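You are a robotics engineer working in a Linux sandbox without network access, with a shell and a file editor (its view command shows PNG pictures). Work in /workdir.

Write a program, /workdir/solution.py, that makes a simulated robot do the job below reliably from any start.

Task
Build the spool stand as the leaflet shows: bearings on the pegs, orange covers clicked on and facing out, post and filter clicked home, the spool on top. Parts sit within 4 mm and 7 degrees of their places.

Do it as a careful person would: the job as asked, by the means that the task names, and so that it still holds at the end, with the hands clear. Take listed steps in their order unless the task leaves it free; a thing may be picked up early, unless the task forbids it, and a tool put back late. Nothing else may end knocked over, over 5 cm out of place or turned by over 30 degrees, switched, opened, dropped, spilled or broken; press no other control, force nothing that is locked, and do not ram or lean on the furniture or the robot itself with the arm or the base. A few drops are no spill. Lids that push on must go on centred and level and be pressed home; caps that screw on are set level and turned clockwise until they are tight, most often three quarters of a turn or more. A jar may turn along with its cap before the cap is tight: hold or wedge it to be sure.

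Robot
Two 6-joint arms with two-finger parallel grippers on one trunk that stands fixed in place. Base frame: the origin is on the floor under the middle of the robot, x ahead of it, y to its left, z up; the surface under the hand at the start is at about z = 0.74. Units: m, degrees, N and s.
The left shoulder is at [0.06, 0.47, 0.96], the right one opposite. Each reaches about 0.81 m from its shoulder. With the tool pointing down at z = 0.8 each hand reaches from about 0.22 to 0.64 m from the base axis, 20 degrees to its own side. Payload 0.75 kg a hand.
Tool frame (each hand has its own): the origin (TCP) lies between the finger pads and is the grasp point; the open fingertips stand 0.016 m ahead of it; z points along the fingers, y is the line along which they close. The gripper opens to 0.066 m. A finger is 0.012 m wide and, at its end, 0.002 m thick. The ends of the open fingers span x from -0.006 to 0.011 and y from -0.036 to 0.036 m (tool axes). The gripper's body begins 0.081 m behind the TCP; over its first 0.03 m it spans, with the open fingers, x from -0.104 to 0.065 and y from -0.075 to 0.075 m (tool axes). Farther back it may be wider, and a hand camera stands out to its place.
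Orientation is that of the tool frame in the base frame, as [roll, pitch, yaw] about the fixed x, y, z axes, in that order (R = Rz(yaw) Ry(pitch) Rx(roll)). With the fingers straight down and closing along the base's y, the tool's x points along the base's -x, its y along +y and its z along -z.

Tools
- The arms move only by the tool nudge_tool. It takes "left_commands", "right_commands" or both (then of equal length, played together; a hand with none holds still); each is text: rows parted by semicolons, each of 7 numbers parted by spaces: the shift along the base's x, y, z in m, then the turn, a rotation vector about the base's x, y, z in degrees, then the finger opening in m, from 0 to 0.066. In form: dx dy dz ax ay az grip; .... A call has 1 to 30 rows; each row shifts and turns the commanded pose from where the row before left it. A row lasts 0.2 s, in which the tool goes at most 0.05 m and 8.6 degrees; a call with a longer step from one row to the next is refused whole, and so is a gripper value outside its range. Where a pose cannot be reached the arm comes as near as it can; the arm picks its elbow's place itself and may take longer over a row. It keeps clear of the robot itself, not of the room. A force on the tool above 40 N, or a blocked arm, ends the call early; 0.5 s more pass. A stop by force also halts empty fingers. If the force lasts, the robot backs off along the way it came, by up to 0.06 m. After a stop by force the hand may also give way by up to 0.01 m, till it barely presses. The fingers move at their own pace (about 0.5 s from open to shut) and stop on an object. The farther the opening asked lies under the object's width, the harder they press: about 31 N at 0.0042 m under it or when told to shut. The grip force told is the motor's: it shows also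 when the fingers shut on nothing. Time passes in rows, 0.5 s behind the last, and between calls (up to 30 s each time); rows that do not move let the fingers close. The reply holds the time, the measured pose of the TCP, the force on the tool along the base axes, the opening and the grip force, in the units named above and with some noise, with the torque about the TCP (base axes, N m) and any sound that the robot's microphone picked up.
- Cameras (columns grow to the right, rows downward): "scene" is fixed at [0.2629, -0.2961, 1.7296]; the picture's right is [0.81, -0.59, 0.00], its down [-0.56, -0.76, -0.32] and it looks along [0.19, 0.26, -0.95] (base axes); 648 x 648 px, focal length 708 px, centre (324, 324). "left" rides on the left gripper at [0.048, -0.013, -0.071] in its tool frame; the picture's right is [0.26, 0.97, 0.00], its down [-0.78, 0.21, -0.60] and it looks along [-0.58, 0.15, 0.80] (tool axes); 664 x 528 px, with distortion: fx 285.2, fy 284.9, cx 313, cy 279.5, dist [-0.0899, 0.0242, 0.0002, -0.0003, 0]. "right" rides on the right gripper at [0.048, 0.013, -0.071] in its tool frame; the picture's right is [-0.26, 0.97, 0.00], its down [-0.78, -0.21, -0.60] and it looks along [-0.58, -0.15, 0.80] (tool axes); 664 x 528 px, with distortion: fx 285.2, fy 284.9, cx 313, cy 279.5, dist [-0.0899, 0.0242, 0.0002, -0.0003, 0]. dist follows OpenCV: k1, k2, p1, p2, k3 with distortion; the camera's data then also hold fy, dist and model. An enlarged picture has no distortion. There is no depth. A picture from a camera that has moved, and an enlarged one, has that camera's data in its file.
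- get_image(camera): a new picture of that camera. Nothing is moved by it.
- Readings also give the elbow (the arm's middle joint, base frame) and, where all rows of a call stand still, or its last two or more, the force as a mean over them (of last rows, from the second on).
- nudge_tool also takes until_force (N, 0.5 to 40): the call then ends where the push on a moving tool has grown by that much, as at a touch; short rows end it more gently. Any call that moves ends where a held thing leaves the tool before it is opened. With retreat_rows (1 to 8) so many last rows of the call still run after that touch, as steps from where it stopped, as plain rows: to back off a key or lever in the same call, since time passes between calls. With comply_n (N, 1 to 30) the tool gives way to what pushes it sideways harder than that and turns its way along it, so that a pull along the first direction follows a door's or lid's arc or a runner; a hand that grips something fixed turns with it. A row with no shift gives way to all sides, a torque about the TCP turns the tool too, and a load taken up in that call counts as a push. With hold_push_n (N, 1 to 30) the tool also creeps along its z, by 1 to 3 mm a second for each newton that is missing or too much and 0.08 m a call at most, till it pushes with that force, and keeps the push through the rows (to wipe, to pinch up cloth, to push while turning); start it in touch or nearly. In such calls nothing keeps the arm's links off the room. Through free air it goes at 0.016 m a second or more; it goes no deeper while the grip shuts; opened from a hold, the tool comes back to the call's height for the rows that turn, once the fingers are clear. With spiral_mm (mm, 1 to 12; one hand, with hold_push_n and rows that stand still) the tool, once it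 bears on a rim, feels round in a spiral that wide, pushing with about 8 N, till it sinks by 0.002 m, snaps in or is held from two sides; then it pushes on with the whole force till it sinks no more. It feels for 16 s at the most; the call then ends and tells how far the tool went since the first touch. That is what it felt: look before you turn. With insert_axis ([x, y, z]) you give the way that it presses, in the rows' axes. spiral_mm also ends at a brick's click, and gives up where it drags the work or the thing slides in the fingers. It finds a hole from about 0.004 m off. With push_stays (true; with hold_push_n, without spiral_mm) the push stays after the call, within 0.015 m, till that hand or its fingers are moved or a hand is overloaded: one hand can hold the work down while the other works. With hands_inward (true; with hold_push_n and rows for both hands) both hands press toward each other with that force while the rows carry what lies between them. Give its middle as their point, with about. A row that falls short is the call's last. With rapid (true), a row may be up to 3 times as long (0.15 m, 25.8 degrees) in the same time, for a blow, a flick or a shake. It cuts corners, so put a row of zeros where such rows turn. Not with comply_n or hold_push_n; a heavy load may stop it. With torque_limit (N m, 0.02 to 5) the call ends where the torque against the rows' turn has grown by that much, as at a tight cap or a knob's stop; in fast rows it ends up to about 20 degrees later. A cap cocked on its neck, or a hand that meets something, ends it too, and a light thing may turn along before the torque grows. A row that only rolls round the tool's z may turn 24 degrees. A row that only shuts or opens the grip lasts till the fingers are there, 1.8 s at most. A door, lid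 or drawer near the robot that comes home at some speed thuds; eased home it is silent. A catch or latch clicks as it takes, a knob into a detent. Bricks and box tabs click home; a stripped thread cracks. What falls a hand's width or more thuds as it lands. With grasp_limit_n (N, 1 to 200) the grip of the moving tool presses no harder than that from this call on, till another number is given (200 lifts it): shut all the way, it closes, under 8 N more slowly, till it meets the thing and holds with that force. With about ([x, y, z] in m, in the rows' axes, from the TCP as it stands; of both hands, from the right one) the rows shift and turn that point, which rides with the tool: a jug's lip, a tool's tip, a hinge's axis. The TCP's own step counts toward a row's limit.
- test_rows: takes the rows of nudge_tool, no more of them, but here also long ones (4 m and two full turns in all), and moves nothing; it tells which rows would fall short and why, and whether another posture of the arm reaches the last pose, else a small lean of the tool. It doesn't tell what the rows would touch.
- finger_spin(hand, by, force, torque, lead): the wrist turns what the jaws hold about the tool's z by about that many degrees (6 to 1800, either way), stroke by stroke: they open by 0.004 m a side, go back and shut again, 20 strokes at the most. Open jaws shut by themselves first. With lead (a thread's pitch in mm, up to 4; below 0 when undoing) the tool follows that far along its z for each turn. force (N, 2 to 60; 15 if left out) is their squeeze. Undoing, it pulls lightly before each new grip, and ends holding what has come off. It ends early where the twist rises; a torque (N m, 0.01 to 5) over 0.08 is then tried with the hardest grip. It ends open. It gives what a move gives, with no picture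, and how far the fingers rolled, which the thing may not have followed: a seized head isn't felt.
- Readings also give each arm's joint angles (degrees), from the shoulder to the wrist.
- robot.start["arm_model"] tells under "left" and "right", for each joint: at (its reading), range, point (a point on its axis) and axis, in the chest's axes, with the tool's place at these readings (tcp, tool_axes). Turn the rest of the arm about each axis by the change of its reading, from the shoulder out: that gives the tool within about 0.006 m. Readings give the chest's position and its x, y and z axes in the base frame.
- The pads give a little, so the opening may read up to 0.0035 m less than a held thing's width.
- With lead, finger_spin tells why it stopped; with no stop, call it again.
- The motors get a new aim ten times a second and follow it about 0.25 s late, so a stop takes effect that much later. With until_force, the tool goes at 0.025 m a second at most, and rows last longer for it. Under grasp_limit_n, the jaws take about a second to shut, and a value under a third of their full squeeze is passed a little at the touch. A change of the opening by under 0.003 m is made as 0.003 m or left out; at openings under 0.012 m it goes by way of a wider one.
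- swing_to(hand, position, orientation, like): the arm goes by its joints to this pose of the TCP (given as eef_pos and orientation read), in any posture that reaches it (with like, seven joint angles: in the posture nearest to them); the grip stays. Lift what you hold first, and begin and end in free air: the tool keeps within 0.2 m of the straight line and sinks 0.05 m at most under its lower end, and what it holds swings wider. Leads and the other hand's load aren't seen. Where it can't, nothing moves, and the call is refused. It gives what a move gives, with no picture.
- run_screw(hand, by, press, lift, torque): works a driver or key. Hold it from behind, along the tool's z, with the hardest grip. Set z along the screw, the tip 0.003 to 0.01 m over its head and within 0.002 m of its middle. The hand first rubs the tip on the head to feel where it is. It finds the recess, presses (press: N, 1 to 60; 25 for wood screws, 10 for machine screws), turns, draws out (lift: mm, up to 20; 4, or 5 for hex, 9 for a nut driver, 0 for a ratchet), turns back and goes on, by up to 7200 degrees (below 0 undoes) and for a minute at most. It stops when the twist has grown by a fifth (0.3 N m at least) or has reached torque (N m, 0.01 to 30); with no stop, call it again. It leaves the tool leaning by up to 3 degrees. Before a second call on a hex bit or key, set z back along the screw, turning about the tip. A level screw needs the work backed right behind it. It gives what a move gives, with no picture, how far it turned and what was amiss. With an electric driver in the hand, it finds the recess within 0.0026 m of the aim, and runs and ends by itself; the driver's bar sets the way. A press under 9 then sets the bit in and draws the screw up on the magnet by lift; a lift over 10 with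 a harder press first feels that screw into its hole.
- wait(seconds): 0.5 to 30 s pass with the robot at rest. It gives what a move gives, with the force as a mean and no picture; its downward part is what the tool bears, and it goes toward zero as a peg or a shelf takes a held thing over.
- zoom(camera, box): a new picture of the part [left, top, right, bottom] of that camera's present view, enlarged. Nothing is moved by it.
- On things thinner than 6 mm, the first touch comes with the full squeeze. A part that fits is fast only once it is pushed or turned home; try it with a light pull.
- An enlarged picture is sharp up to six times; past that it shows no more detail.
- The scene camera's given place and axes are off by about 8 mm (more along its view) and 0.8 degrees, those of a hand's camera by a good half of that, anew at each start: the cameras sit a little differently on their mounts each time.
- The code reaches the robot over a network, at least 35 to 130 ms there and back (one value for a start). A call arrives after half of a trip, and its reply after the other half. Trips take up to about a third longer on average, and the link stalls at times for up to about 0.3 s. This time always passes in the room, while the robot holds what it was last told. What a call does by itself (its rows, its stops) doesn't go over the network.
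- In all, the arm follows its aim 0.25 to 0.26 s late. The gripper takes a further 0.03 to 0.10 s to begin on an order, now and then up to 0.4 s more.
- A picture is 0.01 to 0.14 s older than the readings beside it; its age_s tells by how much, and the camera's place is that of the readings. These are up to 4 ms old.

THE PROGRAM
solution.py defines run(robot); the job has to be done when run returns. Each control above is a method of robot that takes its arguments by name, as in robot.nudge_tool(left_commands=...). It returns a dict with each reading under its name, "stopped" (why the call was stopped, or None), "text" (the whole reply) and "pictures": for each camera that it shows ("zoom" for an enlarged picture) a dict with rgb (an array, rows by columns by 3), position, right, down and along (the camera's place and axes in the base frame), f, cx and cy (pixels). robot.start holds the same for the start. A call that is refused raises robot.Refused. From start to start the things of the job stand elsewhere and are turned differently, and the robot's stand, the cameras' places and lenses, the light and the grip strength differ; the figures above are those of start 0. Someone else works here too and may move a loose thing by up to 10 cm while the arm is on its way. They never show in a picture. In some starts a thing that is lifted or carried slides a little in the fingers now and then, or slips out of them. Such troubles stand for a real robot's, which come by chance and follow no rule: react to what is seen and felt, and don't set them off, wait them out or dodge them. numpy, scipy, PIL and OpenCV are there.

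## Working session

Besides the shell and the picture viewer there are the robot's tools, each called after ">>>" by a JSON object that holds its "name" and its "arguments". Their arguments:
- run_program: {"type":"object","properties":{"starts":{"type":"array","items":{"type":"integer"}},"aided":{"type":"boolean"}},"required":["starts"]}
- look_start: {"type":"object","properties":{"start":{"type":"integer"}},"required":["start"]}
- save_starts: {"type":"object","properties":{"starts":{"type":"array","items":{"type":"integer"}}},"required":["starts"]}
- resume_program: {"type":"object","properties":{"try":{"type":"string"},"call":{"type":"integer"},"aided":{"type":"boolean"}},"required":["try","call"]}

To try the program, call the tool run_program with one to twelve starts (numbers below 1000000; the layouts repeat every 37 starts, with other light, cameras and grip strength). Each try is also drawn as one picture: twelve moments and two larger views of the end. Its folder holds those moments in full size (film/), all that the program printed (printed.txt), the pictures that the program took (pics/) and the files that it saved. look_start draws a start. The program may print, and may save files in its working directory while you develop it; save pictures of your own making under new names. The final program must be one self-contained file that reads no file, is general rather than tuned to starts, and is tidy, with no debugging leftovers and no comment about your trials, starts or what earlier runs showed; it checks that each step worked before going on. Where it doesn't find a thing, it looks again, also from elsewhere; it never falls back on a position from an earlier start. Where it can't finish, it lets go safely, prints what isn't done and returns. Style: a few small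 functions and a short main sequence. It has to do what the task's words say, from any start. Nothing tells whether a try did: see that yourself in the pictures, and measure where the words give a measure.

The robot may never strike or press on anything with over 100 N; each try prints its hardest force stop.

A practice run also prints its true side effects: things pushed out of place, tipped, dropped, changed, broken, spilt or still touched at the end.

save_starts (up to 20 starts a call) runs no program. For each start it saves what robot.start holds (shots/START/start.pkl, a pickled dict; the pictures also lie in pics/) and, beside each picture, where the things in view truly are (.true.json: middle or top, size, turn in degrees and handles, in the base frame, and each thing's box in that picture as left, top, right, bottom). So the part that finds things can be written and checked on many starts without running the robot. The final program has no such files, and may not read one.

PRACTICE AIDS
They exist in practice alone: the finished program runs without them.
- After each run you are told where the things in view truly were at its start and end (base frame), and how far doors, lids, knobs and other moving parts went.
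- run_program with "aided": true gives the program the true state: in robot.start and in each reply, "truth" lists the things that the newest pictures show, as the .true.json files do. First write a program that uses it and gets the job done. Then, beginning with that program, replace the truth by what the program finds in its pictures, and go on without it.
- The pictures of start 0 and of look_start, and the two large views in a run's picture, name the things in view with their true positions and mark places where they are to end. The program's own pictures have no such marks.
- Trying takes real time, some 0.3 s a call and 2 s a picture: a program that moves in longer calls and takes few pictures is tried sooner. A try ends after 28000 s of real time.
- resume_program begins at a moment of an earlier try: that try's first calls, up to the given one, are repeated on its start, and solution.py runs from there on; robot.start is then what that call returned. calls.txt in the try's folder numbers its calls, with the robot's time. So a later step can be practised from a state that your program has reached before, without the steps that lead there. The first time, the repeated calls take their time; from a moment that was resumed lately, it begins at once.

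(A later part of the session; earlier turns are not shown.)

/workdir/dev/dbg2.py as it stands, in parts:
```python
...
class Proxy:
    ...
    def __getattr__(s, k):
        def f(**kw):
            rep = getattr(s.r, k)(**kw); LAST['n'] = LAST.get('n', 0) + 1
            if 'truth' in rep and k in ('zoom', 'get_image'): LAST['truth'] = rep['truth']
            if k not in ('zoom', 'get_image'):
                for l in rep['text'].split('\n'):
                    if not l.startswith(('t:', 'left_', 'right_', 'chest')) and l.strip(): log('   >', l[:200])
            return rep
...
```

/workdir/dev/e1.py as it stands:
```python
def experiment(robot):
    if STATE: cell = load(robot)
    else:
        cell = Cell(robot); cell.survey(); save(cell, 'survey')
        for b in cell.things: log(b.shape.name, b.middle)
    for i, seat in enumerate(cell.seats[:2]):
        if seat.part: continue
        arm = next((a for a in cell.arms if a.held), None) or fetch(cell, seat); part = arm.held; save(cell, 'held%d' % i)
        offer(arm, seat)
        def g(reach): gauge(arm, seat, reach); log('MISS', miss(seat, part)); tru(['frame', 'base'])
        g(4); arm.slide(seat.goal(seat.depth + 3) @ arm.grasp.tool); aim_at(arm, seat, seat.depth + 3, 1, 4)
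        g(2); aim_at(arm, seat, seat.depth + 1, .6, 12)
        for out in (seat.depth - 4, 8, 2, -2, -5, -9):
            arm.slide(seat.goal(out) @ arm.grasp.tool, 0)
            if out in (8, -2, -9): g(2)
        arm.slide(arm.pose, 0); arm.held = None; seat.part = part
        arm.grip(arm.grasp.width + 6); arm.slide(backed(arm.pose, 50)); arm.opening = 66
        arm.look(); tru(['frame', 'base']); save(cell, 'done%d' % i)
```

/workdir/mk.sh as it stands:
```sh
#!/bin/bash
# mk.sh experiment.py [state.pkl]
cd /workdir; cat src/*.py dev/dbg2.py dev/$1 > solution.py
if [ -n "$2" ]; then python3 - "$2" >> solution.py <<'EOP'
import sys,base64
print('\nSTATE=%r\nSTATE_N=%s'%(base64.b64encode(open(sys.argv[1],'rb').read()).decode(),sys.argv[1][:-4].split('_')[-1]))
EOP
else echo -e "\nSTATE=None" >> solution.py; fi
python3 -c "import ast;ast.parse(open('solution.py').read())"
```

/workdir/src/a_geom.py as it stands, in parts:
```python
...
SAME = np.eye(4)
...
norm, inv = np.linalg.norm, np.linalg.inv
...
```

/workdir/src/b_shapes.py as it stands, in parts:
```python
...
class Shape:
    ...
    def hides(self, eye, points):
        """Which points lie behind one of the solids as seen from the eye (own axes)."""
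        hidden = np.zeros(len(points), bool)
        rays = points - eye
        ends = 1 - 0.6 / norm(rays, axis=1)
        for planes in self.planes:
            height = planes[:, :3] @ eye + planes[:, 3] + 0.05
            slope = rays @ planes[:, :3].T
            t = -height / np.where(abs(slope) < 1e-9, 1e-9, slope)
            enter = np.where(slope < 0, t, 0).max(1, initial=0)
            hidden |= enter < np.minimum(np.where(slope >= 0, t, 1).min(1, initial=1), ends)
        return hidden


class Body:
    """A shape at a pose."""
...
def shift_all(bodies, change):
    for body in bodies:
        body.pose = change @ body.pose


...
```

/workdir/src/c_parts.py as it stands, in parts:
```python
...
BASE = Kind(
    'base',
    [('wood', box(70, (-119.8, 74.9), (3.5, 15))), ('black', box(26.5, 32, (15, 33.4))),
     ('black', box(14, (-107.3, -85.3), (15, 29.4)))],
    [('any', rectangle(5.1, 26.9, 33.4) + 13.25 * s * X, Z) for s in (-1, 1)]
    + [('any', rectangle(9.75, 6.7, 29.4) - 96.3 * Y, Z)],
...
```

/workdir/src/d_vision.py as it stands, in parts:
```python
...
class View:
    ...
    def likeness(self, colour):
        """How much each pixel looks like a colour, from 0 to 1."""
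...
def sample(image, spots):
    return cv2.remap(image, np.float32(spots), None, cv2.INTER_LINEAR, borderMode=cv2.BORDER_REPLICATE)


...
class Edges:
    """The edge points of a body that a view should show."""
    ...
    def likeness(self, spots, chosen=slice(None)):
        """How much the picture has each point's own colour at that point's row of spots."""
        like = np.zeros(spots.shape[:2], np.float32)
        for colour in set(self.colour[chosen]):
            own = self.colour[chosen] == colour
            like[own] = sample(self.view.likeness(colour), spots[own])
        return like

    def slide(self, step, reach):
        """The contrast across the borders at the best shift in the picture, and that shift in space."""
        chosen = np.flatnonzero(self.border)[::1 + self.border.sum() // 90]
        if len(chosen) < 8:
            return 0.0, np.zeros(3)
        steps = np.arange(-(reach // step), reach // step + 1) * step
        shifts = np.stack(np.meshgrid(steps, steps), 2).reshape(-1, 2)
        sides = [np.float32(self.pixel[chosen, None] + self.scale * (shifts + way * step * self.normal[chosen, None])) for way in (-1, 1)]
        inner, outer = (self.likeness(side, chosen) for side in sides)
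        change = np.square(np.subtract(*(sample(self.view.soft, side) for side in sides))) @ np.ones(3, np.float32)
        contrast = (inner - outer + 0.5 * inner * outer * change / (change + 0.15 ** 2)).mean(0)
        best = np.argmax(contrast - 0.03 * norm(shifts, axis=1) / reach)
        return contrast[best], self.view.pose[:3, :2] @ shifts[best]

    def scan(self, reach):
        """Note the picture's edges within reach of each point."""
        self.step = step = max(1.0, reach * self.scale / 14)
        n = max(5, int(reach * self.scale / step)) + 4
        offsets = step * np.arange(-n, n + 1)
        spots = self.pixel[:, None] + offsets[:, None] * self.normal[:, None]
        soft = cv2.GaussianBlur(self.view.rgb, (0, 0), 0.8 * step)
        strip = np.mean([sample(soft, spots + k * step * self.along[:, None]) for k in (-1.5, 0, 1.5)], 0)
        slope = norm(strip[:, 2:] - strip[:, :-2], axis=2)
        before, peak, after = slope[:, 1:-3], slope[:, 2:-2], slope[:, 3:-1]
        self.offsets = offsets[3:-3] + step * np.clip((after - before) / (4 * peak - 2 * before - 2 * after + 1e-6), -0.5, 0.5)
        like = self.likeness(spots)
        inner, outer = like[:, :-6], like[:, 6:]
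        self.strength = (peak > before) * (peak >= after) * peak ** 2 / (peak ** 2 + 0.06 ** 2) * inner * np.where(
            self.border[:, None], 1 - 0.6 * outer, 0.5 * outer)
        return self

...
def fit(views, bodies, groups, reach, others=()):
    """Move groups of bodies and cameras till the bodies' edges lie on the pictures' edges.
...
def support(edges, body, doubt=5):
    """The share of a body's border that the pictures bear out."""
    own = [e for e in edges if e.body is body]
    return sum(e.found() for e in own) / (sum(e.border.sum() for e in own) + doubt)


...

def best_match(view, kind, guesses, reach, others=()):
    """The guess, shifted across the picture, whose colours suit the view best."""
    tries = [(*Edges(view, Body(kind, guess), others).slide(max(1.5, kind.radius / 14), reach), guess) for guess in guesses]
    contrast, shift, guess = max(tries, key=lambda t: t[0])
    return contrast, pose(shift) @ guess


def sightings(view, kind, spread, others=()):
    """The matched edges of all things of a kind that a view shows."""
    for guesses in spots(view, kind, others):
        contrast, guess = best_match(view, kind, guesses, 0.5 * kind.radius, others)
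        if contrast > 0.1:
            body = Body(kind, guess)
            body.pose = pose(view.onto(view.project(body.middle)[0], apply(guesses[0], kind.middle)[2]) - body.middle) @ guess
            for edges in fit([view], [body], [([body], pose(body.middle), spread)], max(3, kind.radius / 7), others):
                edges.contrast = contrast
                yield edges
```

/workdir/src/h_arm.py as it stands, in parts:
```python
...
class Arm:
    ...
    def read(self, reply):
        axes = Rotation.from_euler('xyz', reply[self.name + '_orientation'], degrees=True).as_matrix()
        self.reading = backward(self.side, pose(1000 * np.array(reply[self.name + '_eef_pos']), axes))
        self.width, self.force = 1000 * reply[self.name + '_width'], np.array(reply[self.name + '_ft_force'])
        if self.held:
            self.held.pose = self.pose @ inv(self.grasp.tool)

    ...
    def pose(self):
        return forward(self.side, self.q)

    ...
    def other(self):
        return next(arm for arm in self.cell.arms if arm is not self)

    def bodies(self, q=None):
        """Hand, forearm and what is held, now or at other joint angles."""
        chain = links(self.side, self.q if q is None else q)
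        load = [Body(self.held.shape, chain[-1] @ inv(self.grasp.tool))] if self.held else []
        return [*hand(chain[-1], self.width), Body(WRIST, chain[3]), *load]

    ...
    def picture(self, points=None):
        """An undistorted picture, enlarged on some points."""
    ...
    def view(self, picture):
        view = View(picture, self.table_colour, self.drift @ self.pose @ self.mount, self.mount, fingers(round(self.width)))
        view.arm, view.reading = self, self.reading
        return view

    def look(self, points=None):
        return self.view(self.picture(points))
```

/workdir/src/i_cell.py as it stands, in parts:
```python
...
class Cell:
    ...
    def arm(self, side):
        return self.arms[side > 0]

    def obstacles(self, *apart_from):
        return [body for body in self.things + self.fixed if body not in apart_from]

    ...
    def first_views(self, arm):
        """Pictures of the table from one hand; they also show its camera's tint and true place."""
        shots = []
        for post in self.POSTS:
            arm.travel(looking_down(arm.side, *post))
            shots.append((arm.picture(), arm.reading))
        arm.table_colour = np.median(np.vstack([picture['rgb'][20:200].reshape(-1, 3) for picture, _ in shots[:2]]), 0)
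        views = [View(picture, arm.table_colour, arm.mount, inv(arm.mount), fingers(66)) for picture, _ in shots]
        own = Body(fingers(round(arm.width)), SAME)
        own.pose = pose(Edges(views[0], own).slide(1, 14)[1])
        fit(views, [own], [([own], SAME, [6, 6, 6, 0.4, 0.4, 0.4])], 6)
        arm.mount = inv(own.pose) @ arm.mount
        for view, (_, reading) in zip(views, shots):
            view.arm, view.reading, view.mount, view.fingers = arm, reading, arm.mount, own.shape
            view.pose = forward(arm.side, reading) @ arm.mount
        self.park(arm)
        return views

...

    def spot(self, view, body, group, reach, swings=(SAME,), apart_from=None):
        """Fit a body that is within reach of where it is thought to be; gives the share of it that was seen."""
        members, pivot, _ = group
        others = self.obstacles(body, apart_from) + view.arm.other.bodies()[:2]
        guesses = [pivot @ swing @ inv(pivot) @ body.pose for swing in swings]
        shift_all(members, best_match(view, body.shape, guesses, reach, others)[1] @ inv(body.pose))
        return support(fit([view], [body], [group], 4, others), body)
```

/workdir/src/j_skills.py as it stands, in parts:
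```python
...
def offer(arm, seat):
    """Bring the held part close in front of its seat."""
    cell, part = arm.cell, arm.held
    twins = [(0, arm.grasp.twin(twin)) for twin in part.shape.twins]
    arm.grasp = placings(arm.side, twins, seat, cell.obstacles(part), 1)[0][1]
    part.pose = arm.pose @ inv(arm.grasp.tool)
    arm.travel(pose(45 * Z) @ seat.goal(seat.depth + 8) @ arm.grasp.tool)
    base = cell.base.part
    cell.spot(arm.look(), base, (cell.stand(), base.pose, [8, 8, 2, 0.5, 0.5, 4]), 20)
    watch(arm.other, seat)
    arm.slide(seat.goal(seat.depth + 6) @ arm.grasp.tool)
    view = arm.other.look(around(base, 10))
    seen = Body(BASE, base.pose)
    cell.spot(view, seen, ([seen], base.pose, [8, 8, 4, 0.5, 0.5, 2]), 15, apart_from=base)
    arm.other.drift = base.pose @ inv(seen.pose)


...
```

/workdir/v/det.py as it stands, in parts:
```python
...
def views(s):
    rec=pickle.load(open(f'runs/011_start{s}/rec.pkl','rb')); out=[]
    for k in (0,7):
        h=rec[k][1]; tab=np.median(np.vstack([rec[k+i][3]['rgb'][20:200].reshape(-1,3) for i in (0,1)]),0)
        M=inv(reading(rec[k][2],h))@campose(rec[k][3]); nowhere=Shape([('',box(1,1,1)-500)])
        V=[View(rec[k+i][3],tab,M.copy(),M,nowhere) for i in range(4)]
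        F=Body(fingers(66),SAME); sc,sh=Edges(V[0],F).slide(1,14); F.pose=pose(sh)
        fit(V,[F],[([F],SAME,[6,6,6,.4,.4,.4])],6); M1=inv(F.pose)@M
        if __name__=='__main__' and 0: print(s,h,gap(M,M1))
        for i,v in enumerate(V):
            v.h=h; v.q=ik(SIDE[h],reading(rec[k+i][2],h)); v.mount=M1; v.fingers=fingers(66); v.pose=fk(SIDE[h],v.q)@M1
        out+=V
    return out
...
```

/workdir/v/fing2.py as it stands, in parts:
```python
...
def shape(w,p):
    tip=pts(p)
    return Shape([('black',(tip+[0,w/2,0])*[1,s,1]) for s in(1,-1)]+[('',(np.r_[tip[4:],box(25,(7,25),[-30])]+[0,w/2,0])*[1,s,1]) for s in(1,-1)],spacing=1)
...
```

```bash
cd /workdir && cut -c1-210 runs/012_start11/log.txt | head -130
```

```text
   1     0    > left joints allow a turn about the tool's z of: [190.0, -150.0]
   1     0  travel left [ 290.  400. 1040.] miss [-0.4  1.3  4.2 -0.3 -0.5 -0. ] q [ 17. -25. 118.  -1.  84.  17.]
   2     0    > right joints allow a turn about the tool's z of: [150.0, -190.0]
   2     0  travel right [ 290. -400. 1040.] miss [-0.5 -0.5  6.4  0.7 -0.3  0.2] q [ 17. -25. 117.  -0.  84.  17.]
   3     0    > left joints allow a turn about the tool's z of: [220.0, -120.0]
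   3     0  travel left [ 330.  130. 1020.] miss [ -2.2   0.3 -11.1   1.2   0.4  -0.2] q [53. 14. 81. -3. 84. 53.]
   5     0    > left joints allow a turn about the tool's z of: [240.0, -110.0]
   5     0  travel left [420. 110. 980.] miss [-0.4 -0.9 -1.9 -0.2  0.2  0.1] q [ 54.  19.  85. -28.  60.  65.]
   7     0    > left joints allow a turn about the tool's z of: [210.0, -130.0]
   7     0  travel left [ 400.  320. 1060.] miss [ 0.8 -0.5  6.9 -0.9 -0.6 -0.2] q [ 32. -15. 110. -17.  59.  37.]
   9     0    > left joints allow a turn about the tool's z of: [200.0, -140.0]
   9     0  travel left [ 310.  340. 1000.] miss [-1.7  2.   1.8  0.3 -0.3  0.1] q [ 29. -16. 118.  -2.  75.  29.]
  10     1   fit f001 first_views fin 0.98 [ 1.1  0.9 -4.8  0.4 -0.3 -0.1]
  11     1    > left joints allow a turn about the tool's z of: [190.0, -150.0]
  11     1  travel left [ 290.  400. 1040.] miss [ 1.  -0.7  3.8  0.1  0.   0.4] q [ 18. -24. 117.  -1.  84.  18.]
  12     1    > right joints allow a turn about the tool's z of: [120.0, -230.0]
  12     1  travel right [ 330. -130. 1020.] miss [ -4.9   1.  -10.7  -1.2   0.3  -0.1] q [53. 14. 81. -3. 84. 54.]
  14     1    > right joints allow a turn about the tool's z of: [110.0, -240.0]
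  14     1  travel right [ 420. -110.  980.] miss [ 1.2 -2.6 -0.6  0.1 -0.2  0.5] q [ 54.  18.  86. -28.  60.  64.]
  16     1    > right joints allow a turn about the tool's z of: [130.0, -210.0]
  16     1  travel right [ 400. -320. 1060.] miss [ 3.2  1.7  8.6  1.  -0.2  0.2] q [ 31. -14. 109. -17.  59.  37.]
  18     1    > right joints allow a turn about the tool's z of: [140.0, -200.0]
  18     1  travel right [ 310. -340. 1000.] miss [-3.3 -1.   2.8 -0.9 -0.4 -0.7] q [ 29. -16. 118.  -3.  75.  31.]
  19     1   fit f002 first_views fin 0.95 [-3.   0.7  8.8 -0.1 -0.4 -0.1]
  20     1    > right joints allow a turn about the tool's z of: [150.0, -190.0]
  20     1  travel right [ 290. -400. 1040.] miss [ 0.3 -2.6 -1.9  0.3  0.4 -0.4] q [ 17. -24. 118.  -0.  83.  17.]
  20    18 offsets [-0.6 -0.  -0.5  1.  -0.2  1.5] [-2.2 -0.1 -0.3  4.   0.4  1.9]
  20    42 base [ 389.7 -115.8  758.6]
  20    42 spool [ 476.2 -327.7  819.4]
  20    42 chock [ 476.2 -327.7  750. ]
  20    42 leaflet [ 774.4 -110.1  874.5]
  20    42 rack [499.  147.6 746.6]
  20    42 frame [561.8  86.2 750.4]
  20    42 frame [545.8 339.9 750.4]
  20    42 cover [399.6  89.4 744.5]
  20    42 cover [308.7 198.3 744.7]
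  20    42 filter [ 405.9 -255.3  751. ]
  20    42 bearing [498.4  68.6 756.8]
  20    42 bearing [498.2 225.3 757.7]
  20    42 bearing [498.1 174.2 757. ]
  20    42 bearing [499.3 121.  756.4]
  20    42 holder [ 306.7 -275.8  748.2]
  20    42 post [ 307.9 -275.1  778.4]
  20    44 route frame 6.6 -1 at [42.4  0.  20.9] z [-0.3  0.  -1. ] y [ 0. -1.  0.] w 28 tw 0 => at [-3.6  7.   7.6] z [-0. -1.  0.] y [0. 0. 1.] w 15 tw 0
  21    44    > right joints allow a turn about the tool's z of: [160.0, -190.0]
  21    44  travel right [ 290. -400. 1040.] miss [ 0.4  0.3 -0.3 -0.1  0.1 -0. ] q [ 18. -24. 118.  -1.  84.  18.]
  22    44    > left joints allow a turn about the tool's z of: [110.0, -240.0]
  22    44  travel left [547.5 140.9 809.1] miss [ -6.8   1.9 -18.6   0.3   2.2  -0.5] q [ 30.  54.  57.  15.  63. -63.]
  23    44   fit f003 spot fra 0.83 [ 0.7  3.1  0.6  0.4 -0.2  0.2]
  24    44    > left joints allow a turn about the tool's z of: [110.0, -230.0]
  24    44  slide left [544.8 135.2 783.3] miss [-1.8  2.3 -3.3  0.3  0.5 -0.2] F [ 4.4 -2.   2.3]
  25    44    > left joints allow a turn about the tool's z of: [110.0, -230.0]
  26    44    > left joints allow a turn about the tool's z of: [110.0, -230.0]
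  27    44    > left joints allow a turn about the tool's z of: [110.0, -230.0]
  27    44  settle left True miss [-0.1  0.1 -0.8 -0.6  0.5 -0. ] F [10.3 -5.8 -1.4]
  28    44   fit f004 spot fra 0.83 [0.  0.  0.3 0.  0.1 0. ]
  29    44    > left joints allow a turn about the tool's z of: [110.0, -230.0]
  29    44  slide left [545.4 129.6 762.4] miss [-1.9  1.  -0.5  0.1  0.  -0.2] F [-14.2   9.8   3.9]
  30    44    > left joints allow a turn about the tool's z of: [110.0, -230.0]
  30    44  settle left True miss [ 1.1 -0.2  0.1 -0.3 -0.7  0.2] F [ 6.2 -2.9 -1.2]
  31    44    > left joints allow a turn about the tool's z of: [110.0, -230.0]
  31    44  grip left 0 26.5 F [ 1.5 -1.  -0.3]
  32    44    > left joints allow a turn about the tool's z of: [110.0, -230.0]
  32    44  slide left [546.6 129.9 782.7] miss [-0.6  0.7 -3.3  0.3  0.3  0.1] F [ 3.  -1.9 -7.4]
  33    44    > left joints allow a turn about the tool's z of: [110.0, -230.0]
  33    44  slide left [545.9 130.6 814.4] miss [ 0.6  0.1 -1.   0.1  0.1  0.2] F [ 0.2 -0.3 -7.5]
  34    45   fit f005 spot fra 0.92 [-0.1  0.  -0.4  1.1  0.4  1.3]
  34    45   hold left at [42.4  0.2 20.5] z [-0.3 -0.  -1. ] y [ 0. -1.  0.] w 28 tw 0
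  34    45 route frame 4.0 -1 at [42.4  0.2 20.5] z [-0.3 -0.  -1. ] y [ 0. -1.  0.] w 28 tw 0 => at [-3.6  7.   7.6] z [-0. -1.  0.] y [0. 0. 1.] w 15 tw 0
  35    45    > left joints allow a turn about the tool's z of: [170.0, -170.0]
  35    45  travel left [379.5  41.2 896.1] miss [ 0.5  2.3  1.   0.3 -0.9  0.5] q [ 42.  24. 100.  57.  36.   2.]
  36    45   fit f006 spot fra 0.88 [-0.1 -0.1  0.1 -0.2  0.   0.1]
  36    45   hold left at [42.5  0.1 20.6] z [-0.3 -0.  -1. ] y [ 0. -1.  0.] w 28 tw 0
  37    45    > right joints allow a turn about the tool's z of: [150.0, -200.0]
  37    45  travel right [420.9 -14.  920.8] miss [ -6.4   1.4 -15.7  -1.7   0.9  -0.3] q [42. 32. 85. 49. 42. 26.]
  38    45   fit f007 spot fra 0.87 [-0.9  2.4 -0.7 -0.3  0.5  0.3]
  39    45    > right joints allow a turn about the tool's z of: [150.0, -190.0]
  39    45  slide right [423.5   5.6 901. ] miss [ 0.4 -1.3 -1.1  0.1 -0.1 -0.2] F [-10.2  -8.6   1.4]
  40    45    > right joints allow a turn about the tool's z of: [150.0, -190.0]
  41    45    > right joints allow a turn about the tool's z of: [150.0, -190.0]
  42    45    > right joints allow a turn about the tool's z of: [150.0, -190.0]
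  42    45  settle right True miss [ 0.6 -0.1  0.5  0.6 -0.2  0. ] F [ 0.4 -0.3 -0.8]
  43    45   fit f008 spot fra 0.87 [ 0.2  0.5  0.   0.7 -0.7 -0.2]
  44    45    > right joints allow a turn about the tool's z of: [150.0, -190.0]
  44    45  slide right [423.5  21.4 885.2] miss [-0.6 -0.9 -1.1  0.   0.3 -0.2] F [-8.7 -7.5  2.9]
  45    45    > right joints allow a turn about the tool's z of: [150.0, -190.0]
  46    45    > right joints allow a turn about the tool's z of: [150.0, -190.0]
  47    45    > right joints allow a turn about the tool's z of: [150.0, -190.0]
  47    45  settle right False miss [ 0.4 -0.4 -1.4  0.2  0.  -0.2] F [ 3.3  3.6 -0.7]
  48    45    > right joints allow a turn about the tool's z of: [150.0, -190.0]
  48    45  grip right 0 14.3 F [ 7.1  7.1 -0.2]
  49    45    > left joints allow a turn about the tool's z of: [170.0, -170.0]
  49    45  grip left 40 39.6 F [ 9.9 -9.6 -4.2]
  50    45    > left joints allow a turn about the tool's z of: [170.0, -170.0]
  50    45  slide left [378.8  78.  934.6] miss [ 0.5  0.2  3.  -0.1 -0.5  0.4] F [ 8.6 -7.9 -3.9]
  51    45    > left joints allow a turn about the tool's z of: [190.0, -150.0]
  51    45  travel left [ 290.  400. 1040.] miss [-0.9  1.9 11.  -0.2 -1.3  0.6] q [ 17. -26. 117.  -1.  85.  18.]
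  52    46   fit f009 spot fra 0.97 [ 0.7 -0.3 -0.4  0.6 -0.2  0.4]
  52    46   hold right at [-4.3  6.6  7.8] z [ 0. -1.  0.] y [0. 0. 1.] w 15 tw 0
  52    46 route frame 0.7 1 at [-4.3  6.6  7.8] z [ 0. -1.  0.] y [0. 0. 1.] w 15 tw 0 => None
  53    46    > right joints allow a turn about the tool's z of: [120.0, -220.0]
  53    46  travel right [371.4 -97.6 866.4] miss [ 2.9 -2.8  3.2 -0.2 -0.6 -0.2] q [50. 31. 82. -1. 66. 51.]
  54    46   fit f010 spot bas 0.92 [ 0.4 -0.3  0.2  0.2  0.1  0.2]
  55    46    > left joints allow a turn about the tool's z of: [220.0, -130.0]
  55    46  travel left [421.5  96.3 979.9] miss [ -3.   -1.4 -17.6   2.7   2.1   0.2] q [ 25.  29. 104.  98.  71.  46.]
  56    46    > right joints allow a turn about the tool's z of: [120.0, -220.0]
  56    46  slide right [372.  -97.1 819.6] miss [-0.9  0.5  0.8  0.3 -0.2  0.2] F [0.6 1.3 3.3]
  57    47   fit f011 spot bas 0.33 [ 2.2 -0.7  4.3 -0.1 -0.3  0.1]
  59    47   fit f012 gauge fra 0.41 bas 0.53 [ 7.  -0.4  2.1 -0.3  0.7  1. ] [-0.   4.4 -0.1  2.5  0.5 -0.1] [ 0.3 -0.5  2.   6.1  0.6 -0. ]
  59    47 MISS [-7.1  1.1 22.5  0.7  5.2 -0.7]
  59    47    T stand base [ 383. -115.  756.] 89.0 0 [0.74, 0.773]
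  59    47    T roller frame [536. 338. 750.] 112.0 0 [0.74, 0.76]
  59    47    T roller frame [360. -94. 803.] 179.0 90 [0.779, 0.827]
  59    47    T frame cover [392.  89. 744.] 51.0 0 [0.74, 0.749]
  59    47    T frame cover [302. 197. 744.] 150.0 0 [0.74, 0.749]
  60    47    > right joints allow a turn about the tool's z of: [130.0, -220.0]
  60    47  slide right [372.  -90.2 820.5] miss [-0.8  0.6 -1.3 -0.3  0.3 -0. ] F [ 8.8 12.3 -0.4]
  61    47    > right joints allow a turn about the tool's z of: [130.0, -220.0]
  61    47  settle right True miss [ 0.   0.  -0.  -0.2 -0.1  0.3] F [ 0.9 -0.1  0.1]
  63    47   fit f013 gauge fra 0.40 bas 0.49 [ 2.4 -0.7  0.5 -0.2 -0.   0.7] [ 0.3  1.  -0.8 -0.   0.3  0.1] [ 0.2 -0.1  0.2  0.4  0.9  0.8]
  63    47 MISS [-2.4  0.6 21.3  1.1  0.6 -1.1]
  63    47    T stand base [ 383. -115.  756.] 89.0 0 [0.74, 0.773]
  63    47    T roller frame [536. 338. 750.] 112.0 0 [0.74, 0.76]
  63    47    T roller frame [361. -87. 804.] -180.0 85 [0.778, 0.829]
  63    47    T frame cover [392.  89. 744.] 51.0 0 [0.74, 0.749]
  63    47    T frame cover [302. 197. 744.] 150.0 0 [0.74, 0.749]
  64    47    > right joints allow a turn about the tool's z of: [130.0, -210.0]
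  65    47    > right joints allow a turn about the tool's z of: [130.0, -220.0]
  66    47    > right joints allow a turn about the tool's z of: [130.0, -220.0]
  67    47    > right joints allow a turn about the tool's z of: [130.0, -210.0]
```

```bash
cd /workdir && sed -i "s/('t:', 'left_', 'right_', 'chest')/('t:', 'left_', 'right_', 'chest', 'left joints', 'right joints')/" dev/dbg2.py && cat > sh.py <<'EOF'
import sys,glob,cv2,numpy as np
d=sorted(glob.glob('runs/%s*'%sys.argv[1]))[0]; ims=[cv2.imread('%s/f%03d.jpg'%(d,int(k))) for k in sys.argv[3:]]; H=int(sys.argv[2])
ims=[cv2.resize(i,None,fx=H/len(i),fy=H/len(i),interpolation=cv2.INTER_AREA) for i in ims]
rows=[[]]
for i,k in zip(ims,sys.argv[3:]):
    cv2.putText(i,k,(4,16),0,.55,(0,255,255),2)
    if rows[-1] and sum(a.shape[1] for a in rows[-1])+i.shape[1]>1500: rows.append([])
    rows[-1].append(i[:H] if len(i)>=H else np.pad(i,((0,H-len(i)),(0,0),(0,0))))
rows=[np.hstack(r) for r in rows]; W=max(r.shape[1] for r in rows)
cv2.imwrite('v/a.png',np.vstack([np.pad(r,((0,0),(0,W-r.shape[1]),(0,0))) for r in rows]))
EOF
python3 sh.py 012 420 5 9 10 11 12
```

```text
(no output)
```

View /workdir/v/a.png

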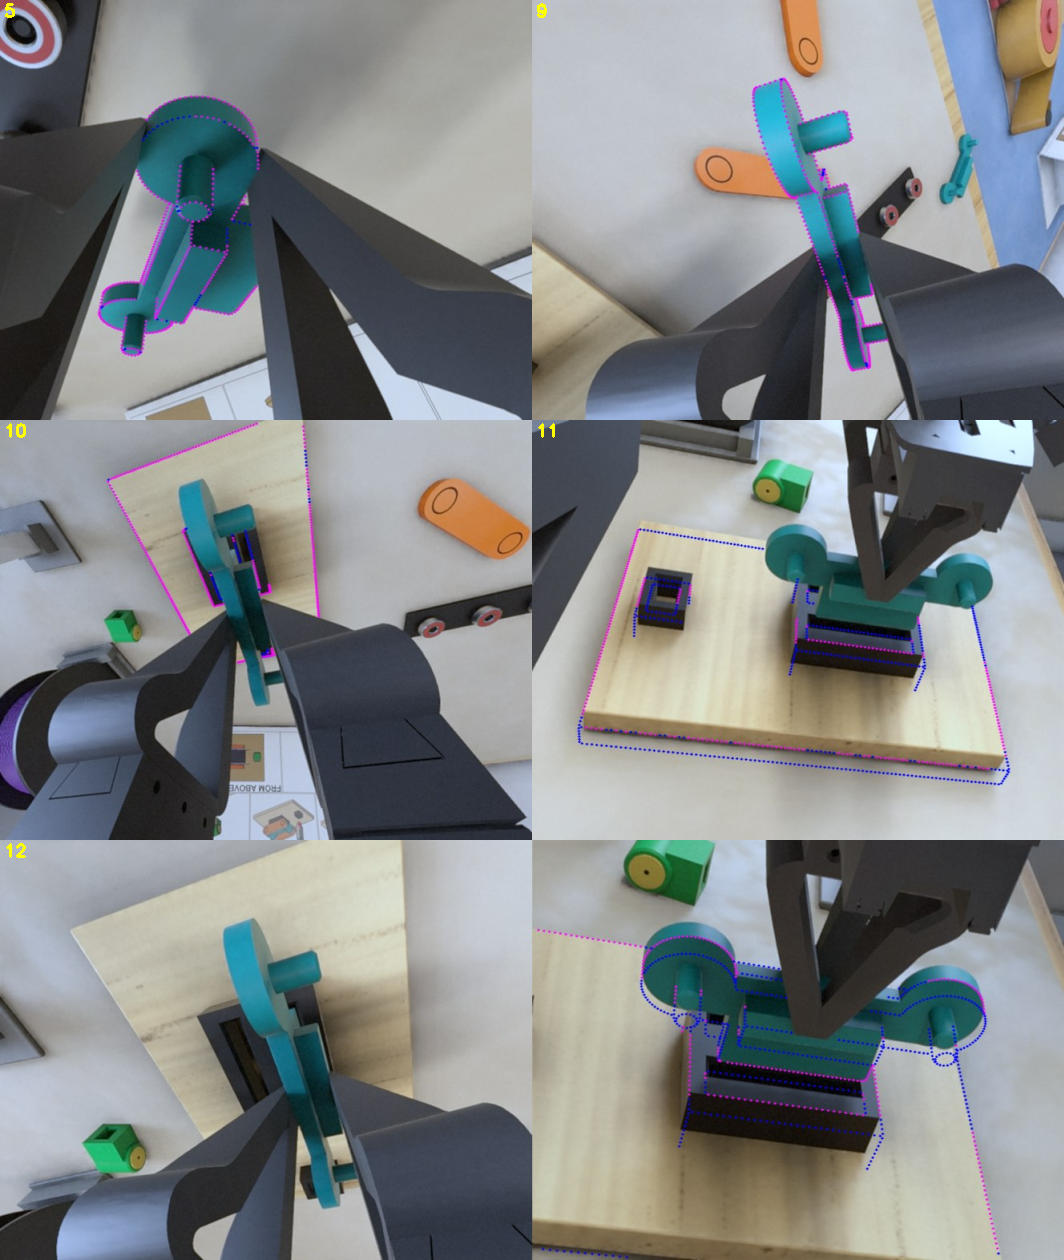

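```bash
cd /workdir && python3 - <<'EOF'
s=open('src/b_shapes.py').read()
s=s.replace("hidden |= enter < np.minimum(","hidden |= (height.max() > 0) & (enter < np.minimum(").replace(".min(1, initial=1), ends)\n",".min(1, initial=1), ends))\n")
open('src/b_shapes.py','w').write(s)
s=open('src/d_vision.py').read()
a=s.index('    def slide('); b=s.index('    def scan(')
s=s[:a]+'''    def contrast(self, shifts, step):
        """The mean contrast across the borders for each of some shifts across the picture."""
        chosen = np.flatnonzero(self.border)[::1 + self.border.sum() // 90]
        sides = [np.float32(self.pixel[chosen, None] + self.scale * (shifts + way * step * self.normal[chosen, None])) for way in (-1, 1)]
        inner, outer = (self.likeness(side, chosen) for side in sides)
        change = np.square(np.subtract(*(sample(self.view.soft, side) for side in sides))) @ np.ones(3, np.float32)
        return (inner - outer + 0.5 * inner * outer * change / (change + 0.15 ** 2)).mean(0)

'''+s[b:]
a=s.index('def best_match('); b=s.index('def sightings(')
s=s[:a]+'''def align(view, bodies, reach, others=()):
    """The shift of bodies across the picture at which their colours suit it best, as (contrast, shift)."""
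    edges = [e for body in bodies for e in [Edges(view, body, [*bodies, *others])] if e.border.sum() > 7]
    if not edges:
        return 0.0, SAME
    shifts = np.stack(np.meshgrid(*[np.linspace(-reach, reach, 17)] * 2), 2).reshape(-1, 2)
    contrast = np.average([e.contrast(shifts, max(1.0, reach / 8)) for e in edges], 0, [e.border.sum() ** 0.5 for e in edges])
    best = np.argmax(contrast - 0.03 * norm(shifts, axis=1) / reach)
    return contrast[best], pose(view.pose[:3, :2] @ shifts[best])


def best_match(view, kind, guesses, reach, others=()):
    """The guess that suits the view best once it is aligned, as (contrast, pose)."""
    tries = [(*align(view, [Body(kind, guess)], reach, others), guess) for guess in guesses]
    contrast, shift, guess = max(tries, key=lambda t: t[0])
    return contrast, shift @ guess


'''+s[b:]
s=s.replace("""            for edges in fit([view], [body], [([body], pose(body.middle), spread)], max(3, kind.radius / 7), others):
                edges.contrast = contrast
                yield edges
""","""            yield from fit([view], [body], [([body], pose(body.middle), spread)], max(3, kind.radius / 7), others)
""").replace("0.5 * kind.radius, others)","max(8, 0.5 * kind.radius), others)")
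open('src/d_vision.py','w').write(s)
s=open('src/i_cell.py').read()
s=s.replace("own.pose = pose(Edges(views[0], own).slide(1, 14)[1])","own.pose = align(views[0], [own], 14)[1]")
s=s.replace("swings=(SAME,), apart_from=None):","swings=(SAME,)):").replace("self.obstacles(body, apart_from) + view","self.obstacles(body) + view")
s+='''
    def spot_stand(self, view, reach, steady):
        """Fit the stand to a view; or, if it is known to be steady, the view to the stand."""
        stand, others = self.stand(), self.obstacles() + view.arm.other.bodies()[:2]
        shift = align(view, stand, reach, others)[1]
        members = [view] if steady else stand
        shift_all(members, inv(shift) if steady else shift)
        spread = [6, 6, 6, 1, 1, 1] if steady else [8, 8, 2, 0.5, 0.5, 4]
        return support(fit([view], stand, [(members, stand[0].pose, spread)], 5, others), stand[0])
'''
open('src/i_cell.py','w').write(s)
s=open('src/j_skills.py').read()
s=s.replace("cell.spot(arm.look(), base, (cell.stand(), base.pose, [8, 8, 2, 0.5, 0.5, 4]), 20)","cell.spot_stand(arm.look(), 20, steady=False)")
s=s.replace("""    seen = Body(BASE, base.pose)
    cell.spot(view, seen, ([seen], base.pose, [8, 8, 4, 0.5, 0.5, 2]), 15, apart_from=base)
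    arm.other.drift = base.pose @ inv(seen.pose)
""","""    cell.spot_stand(view, 16, steady=True)
    arm.other.drift = view.pose @ inv(arm.other.pose @ arm.other.mount)
""")
open('src/j_skills.py','w').write(s)
s=open('v/det.py').read()
s=s.replace("sc,sh=Edges(V[0],F).slide(1,14); F.pose=pose(sh)","F.pose=align(V[0],[F],14)[1]")
open('v/det.py','w').write(s)
EOF
ls runs/012_start11/*.pkl; ./mk.sh e1.py runs/012_start11/state_held0_52.pkl
```

```text
runs/012_start11/state_done0_91.pkl
runs/012_start11/state_done1_163.pkl
runs/012_start11/state_held0_52.pkl
runs/012_start11/state_held1_123.pkl
runs/012_start11/state_survey_20.pkl
```

>>> {"name": "resume_program", "arguments": {"try": "012_start11", "call": 52, "aided": true}}

```text
start 11: the program ran to its end; ended at 270 s after 113 calls; force stops 0; side effects: none; picture: runs/013_start11/film.png
truly, at the start (base frame, m): stand base middle [0.383, -0.115, 0.756], turned 89.0 degrees; roller frame middle [0.536, 0.338, 0.75], turned 112.0 degrees; ball bearing middle [0.49, 0.225, 0.755], turned -90.0 degrees; ball bearing middle [0.49, 0.173, 0.755], turned -90.0 degrees; roller frame middle [0.552, 0.086, 0.75], turned 94.0 degrees; ball bearing middle [0.49, 0.121, 0.755], turned -90.0 degrees; ball bearing middle [0.49, 0.069, 0.755], turned -90.0 degrees; small spool middle [0.47, -0.326, 0.817], turned -1.0 degrees; frame cover middle [0.392, 0.089, 0.744], turned 51.0 degrees; frame cover middle [0.302, 0.197, 0.744], turned 150.0 degrees; guide post middle [0.301, -0.276, 0.78], turned -96.0 degrees; dust filter middle [0.399, -0.254, 0.751], turned -16.0 degrees; post holder middle [0.301, -0.276, 0.749], turned -96.0 degrees; bearing rack middle [0.49, 0.147, 0.748], turned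 -90.0 degrees; spool chock middle [0.47, -0.326, 0.75], turned -91.0 degrees
truly, at the end (base frame, m): stand base middle [0.383, -0.115, 0.756], turned 89.0 degrees; roller frame middle [0.361, -0.134, 0.779], turned -1.0 degrees; ball bearing middle [0.49, 0.225, 0.755], turned -90.0 degrees; ball bearing middle [0.49, 0.173, 0.755], turned -90.0 degrees; roller frame middle [0.361, -0.095, 0.779], turned 179.0 degrees; ball bearing middle [0.49, 0.121, 0.755], turned -90.0 degrees; ball bearing middle [0.49, 0.069, 0.755], turned -90.0 degrees; small spool middle [0.47, -0.326, 0.817], turned -1.0 degrees; frame cover middle [0.392, 0.089, 0.744], turned 51.0 degrees; frame cover middle [0.302, 0.197, 0.744], turned 150.0 degrees; guide post middle [0.301, -0.276, 0.78], turned -96.0 degrees; dust filter middle [0.399, -0.254, 0.751], turned -16.0 degrees; post holder middle [0.301, -0.276, 0.749], turned -96.0 degrees; bearing rack middle [0.49, 0.147, 0.748], turned -90.0 degrees; spool chock middle [0.47, -0.326, 0.75], turned -91.0 degrees; leaflet middle [0.759, -0.11, 0.873], turned -108.0 degrees
```

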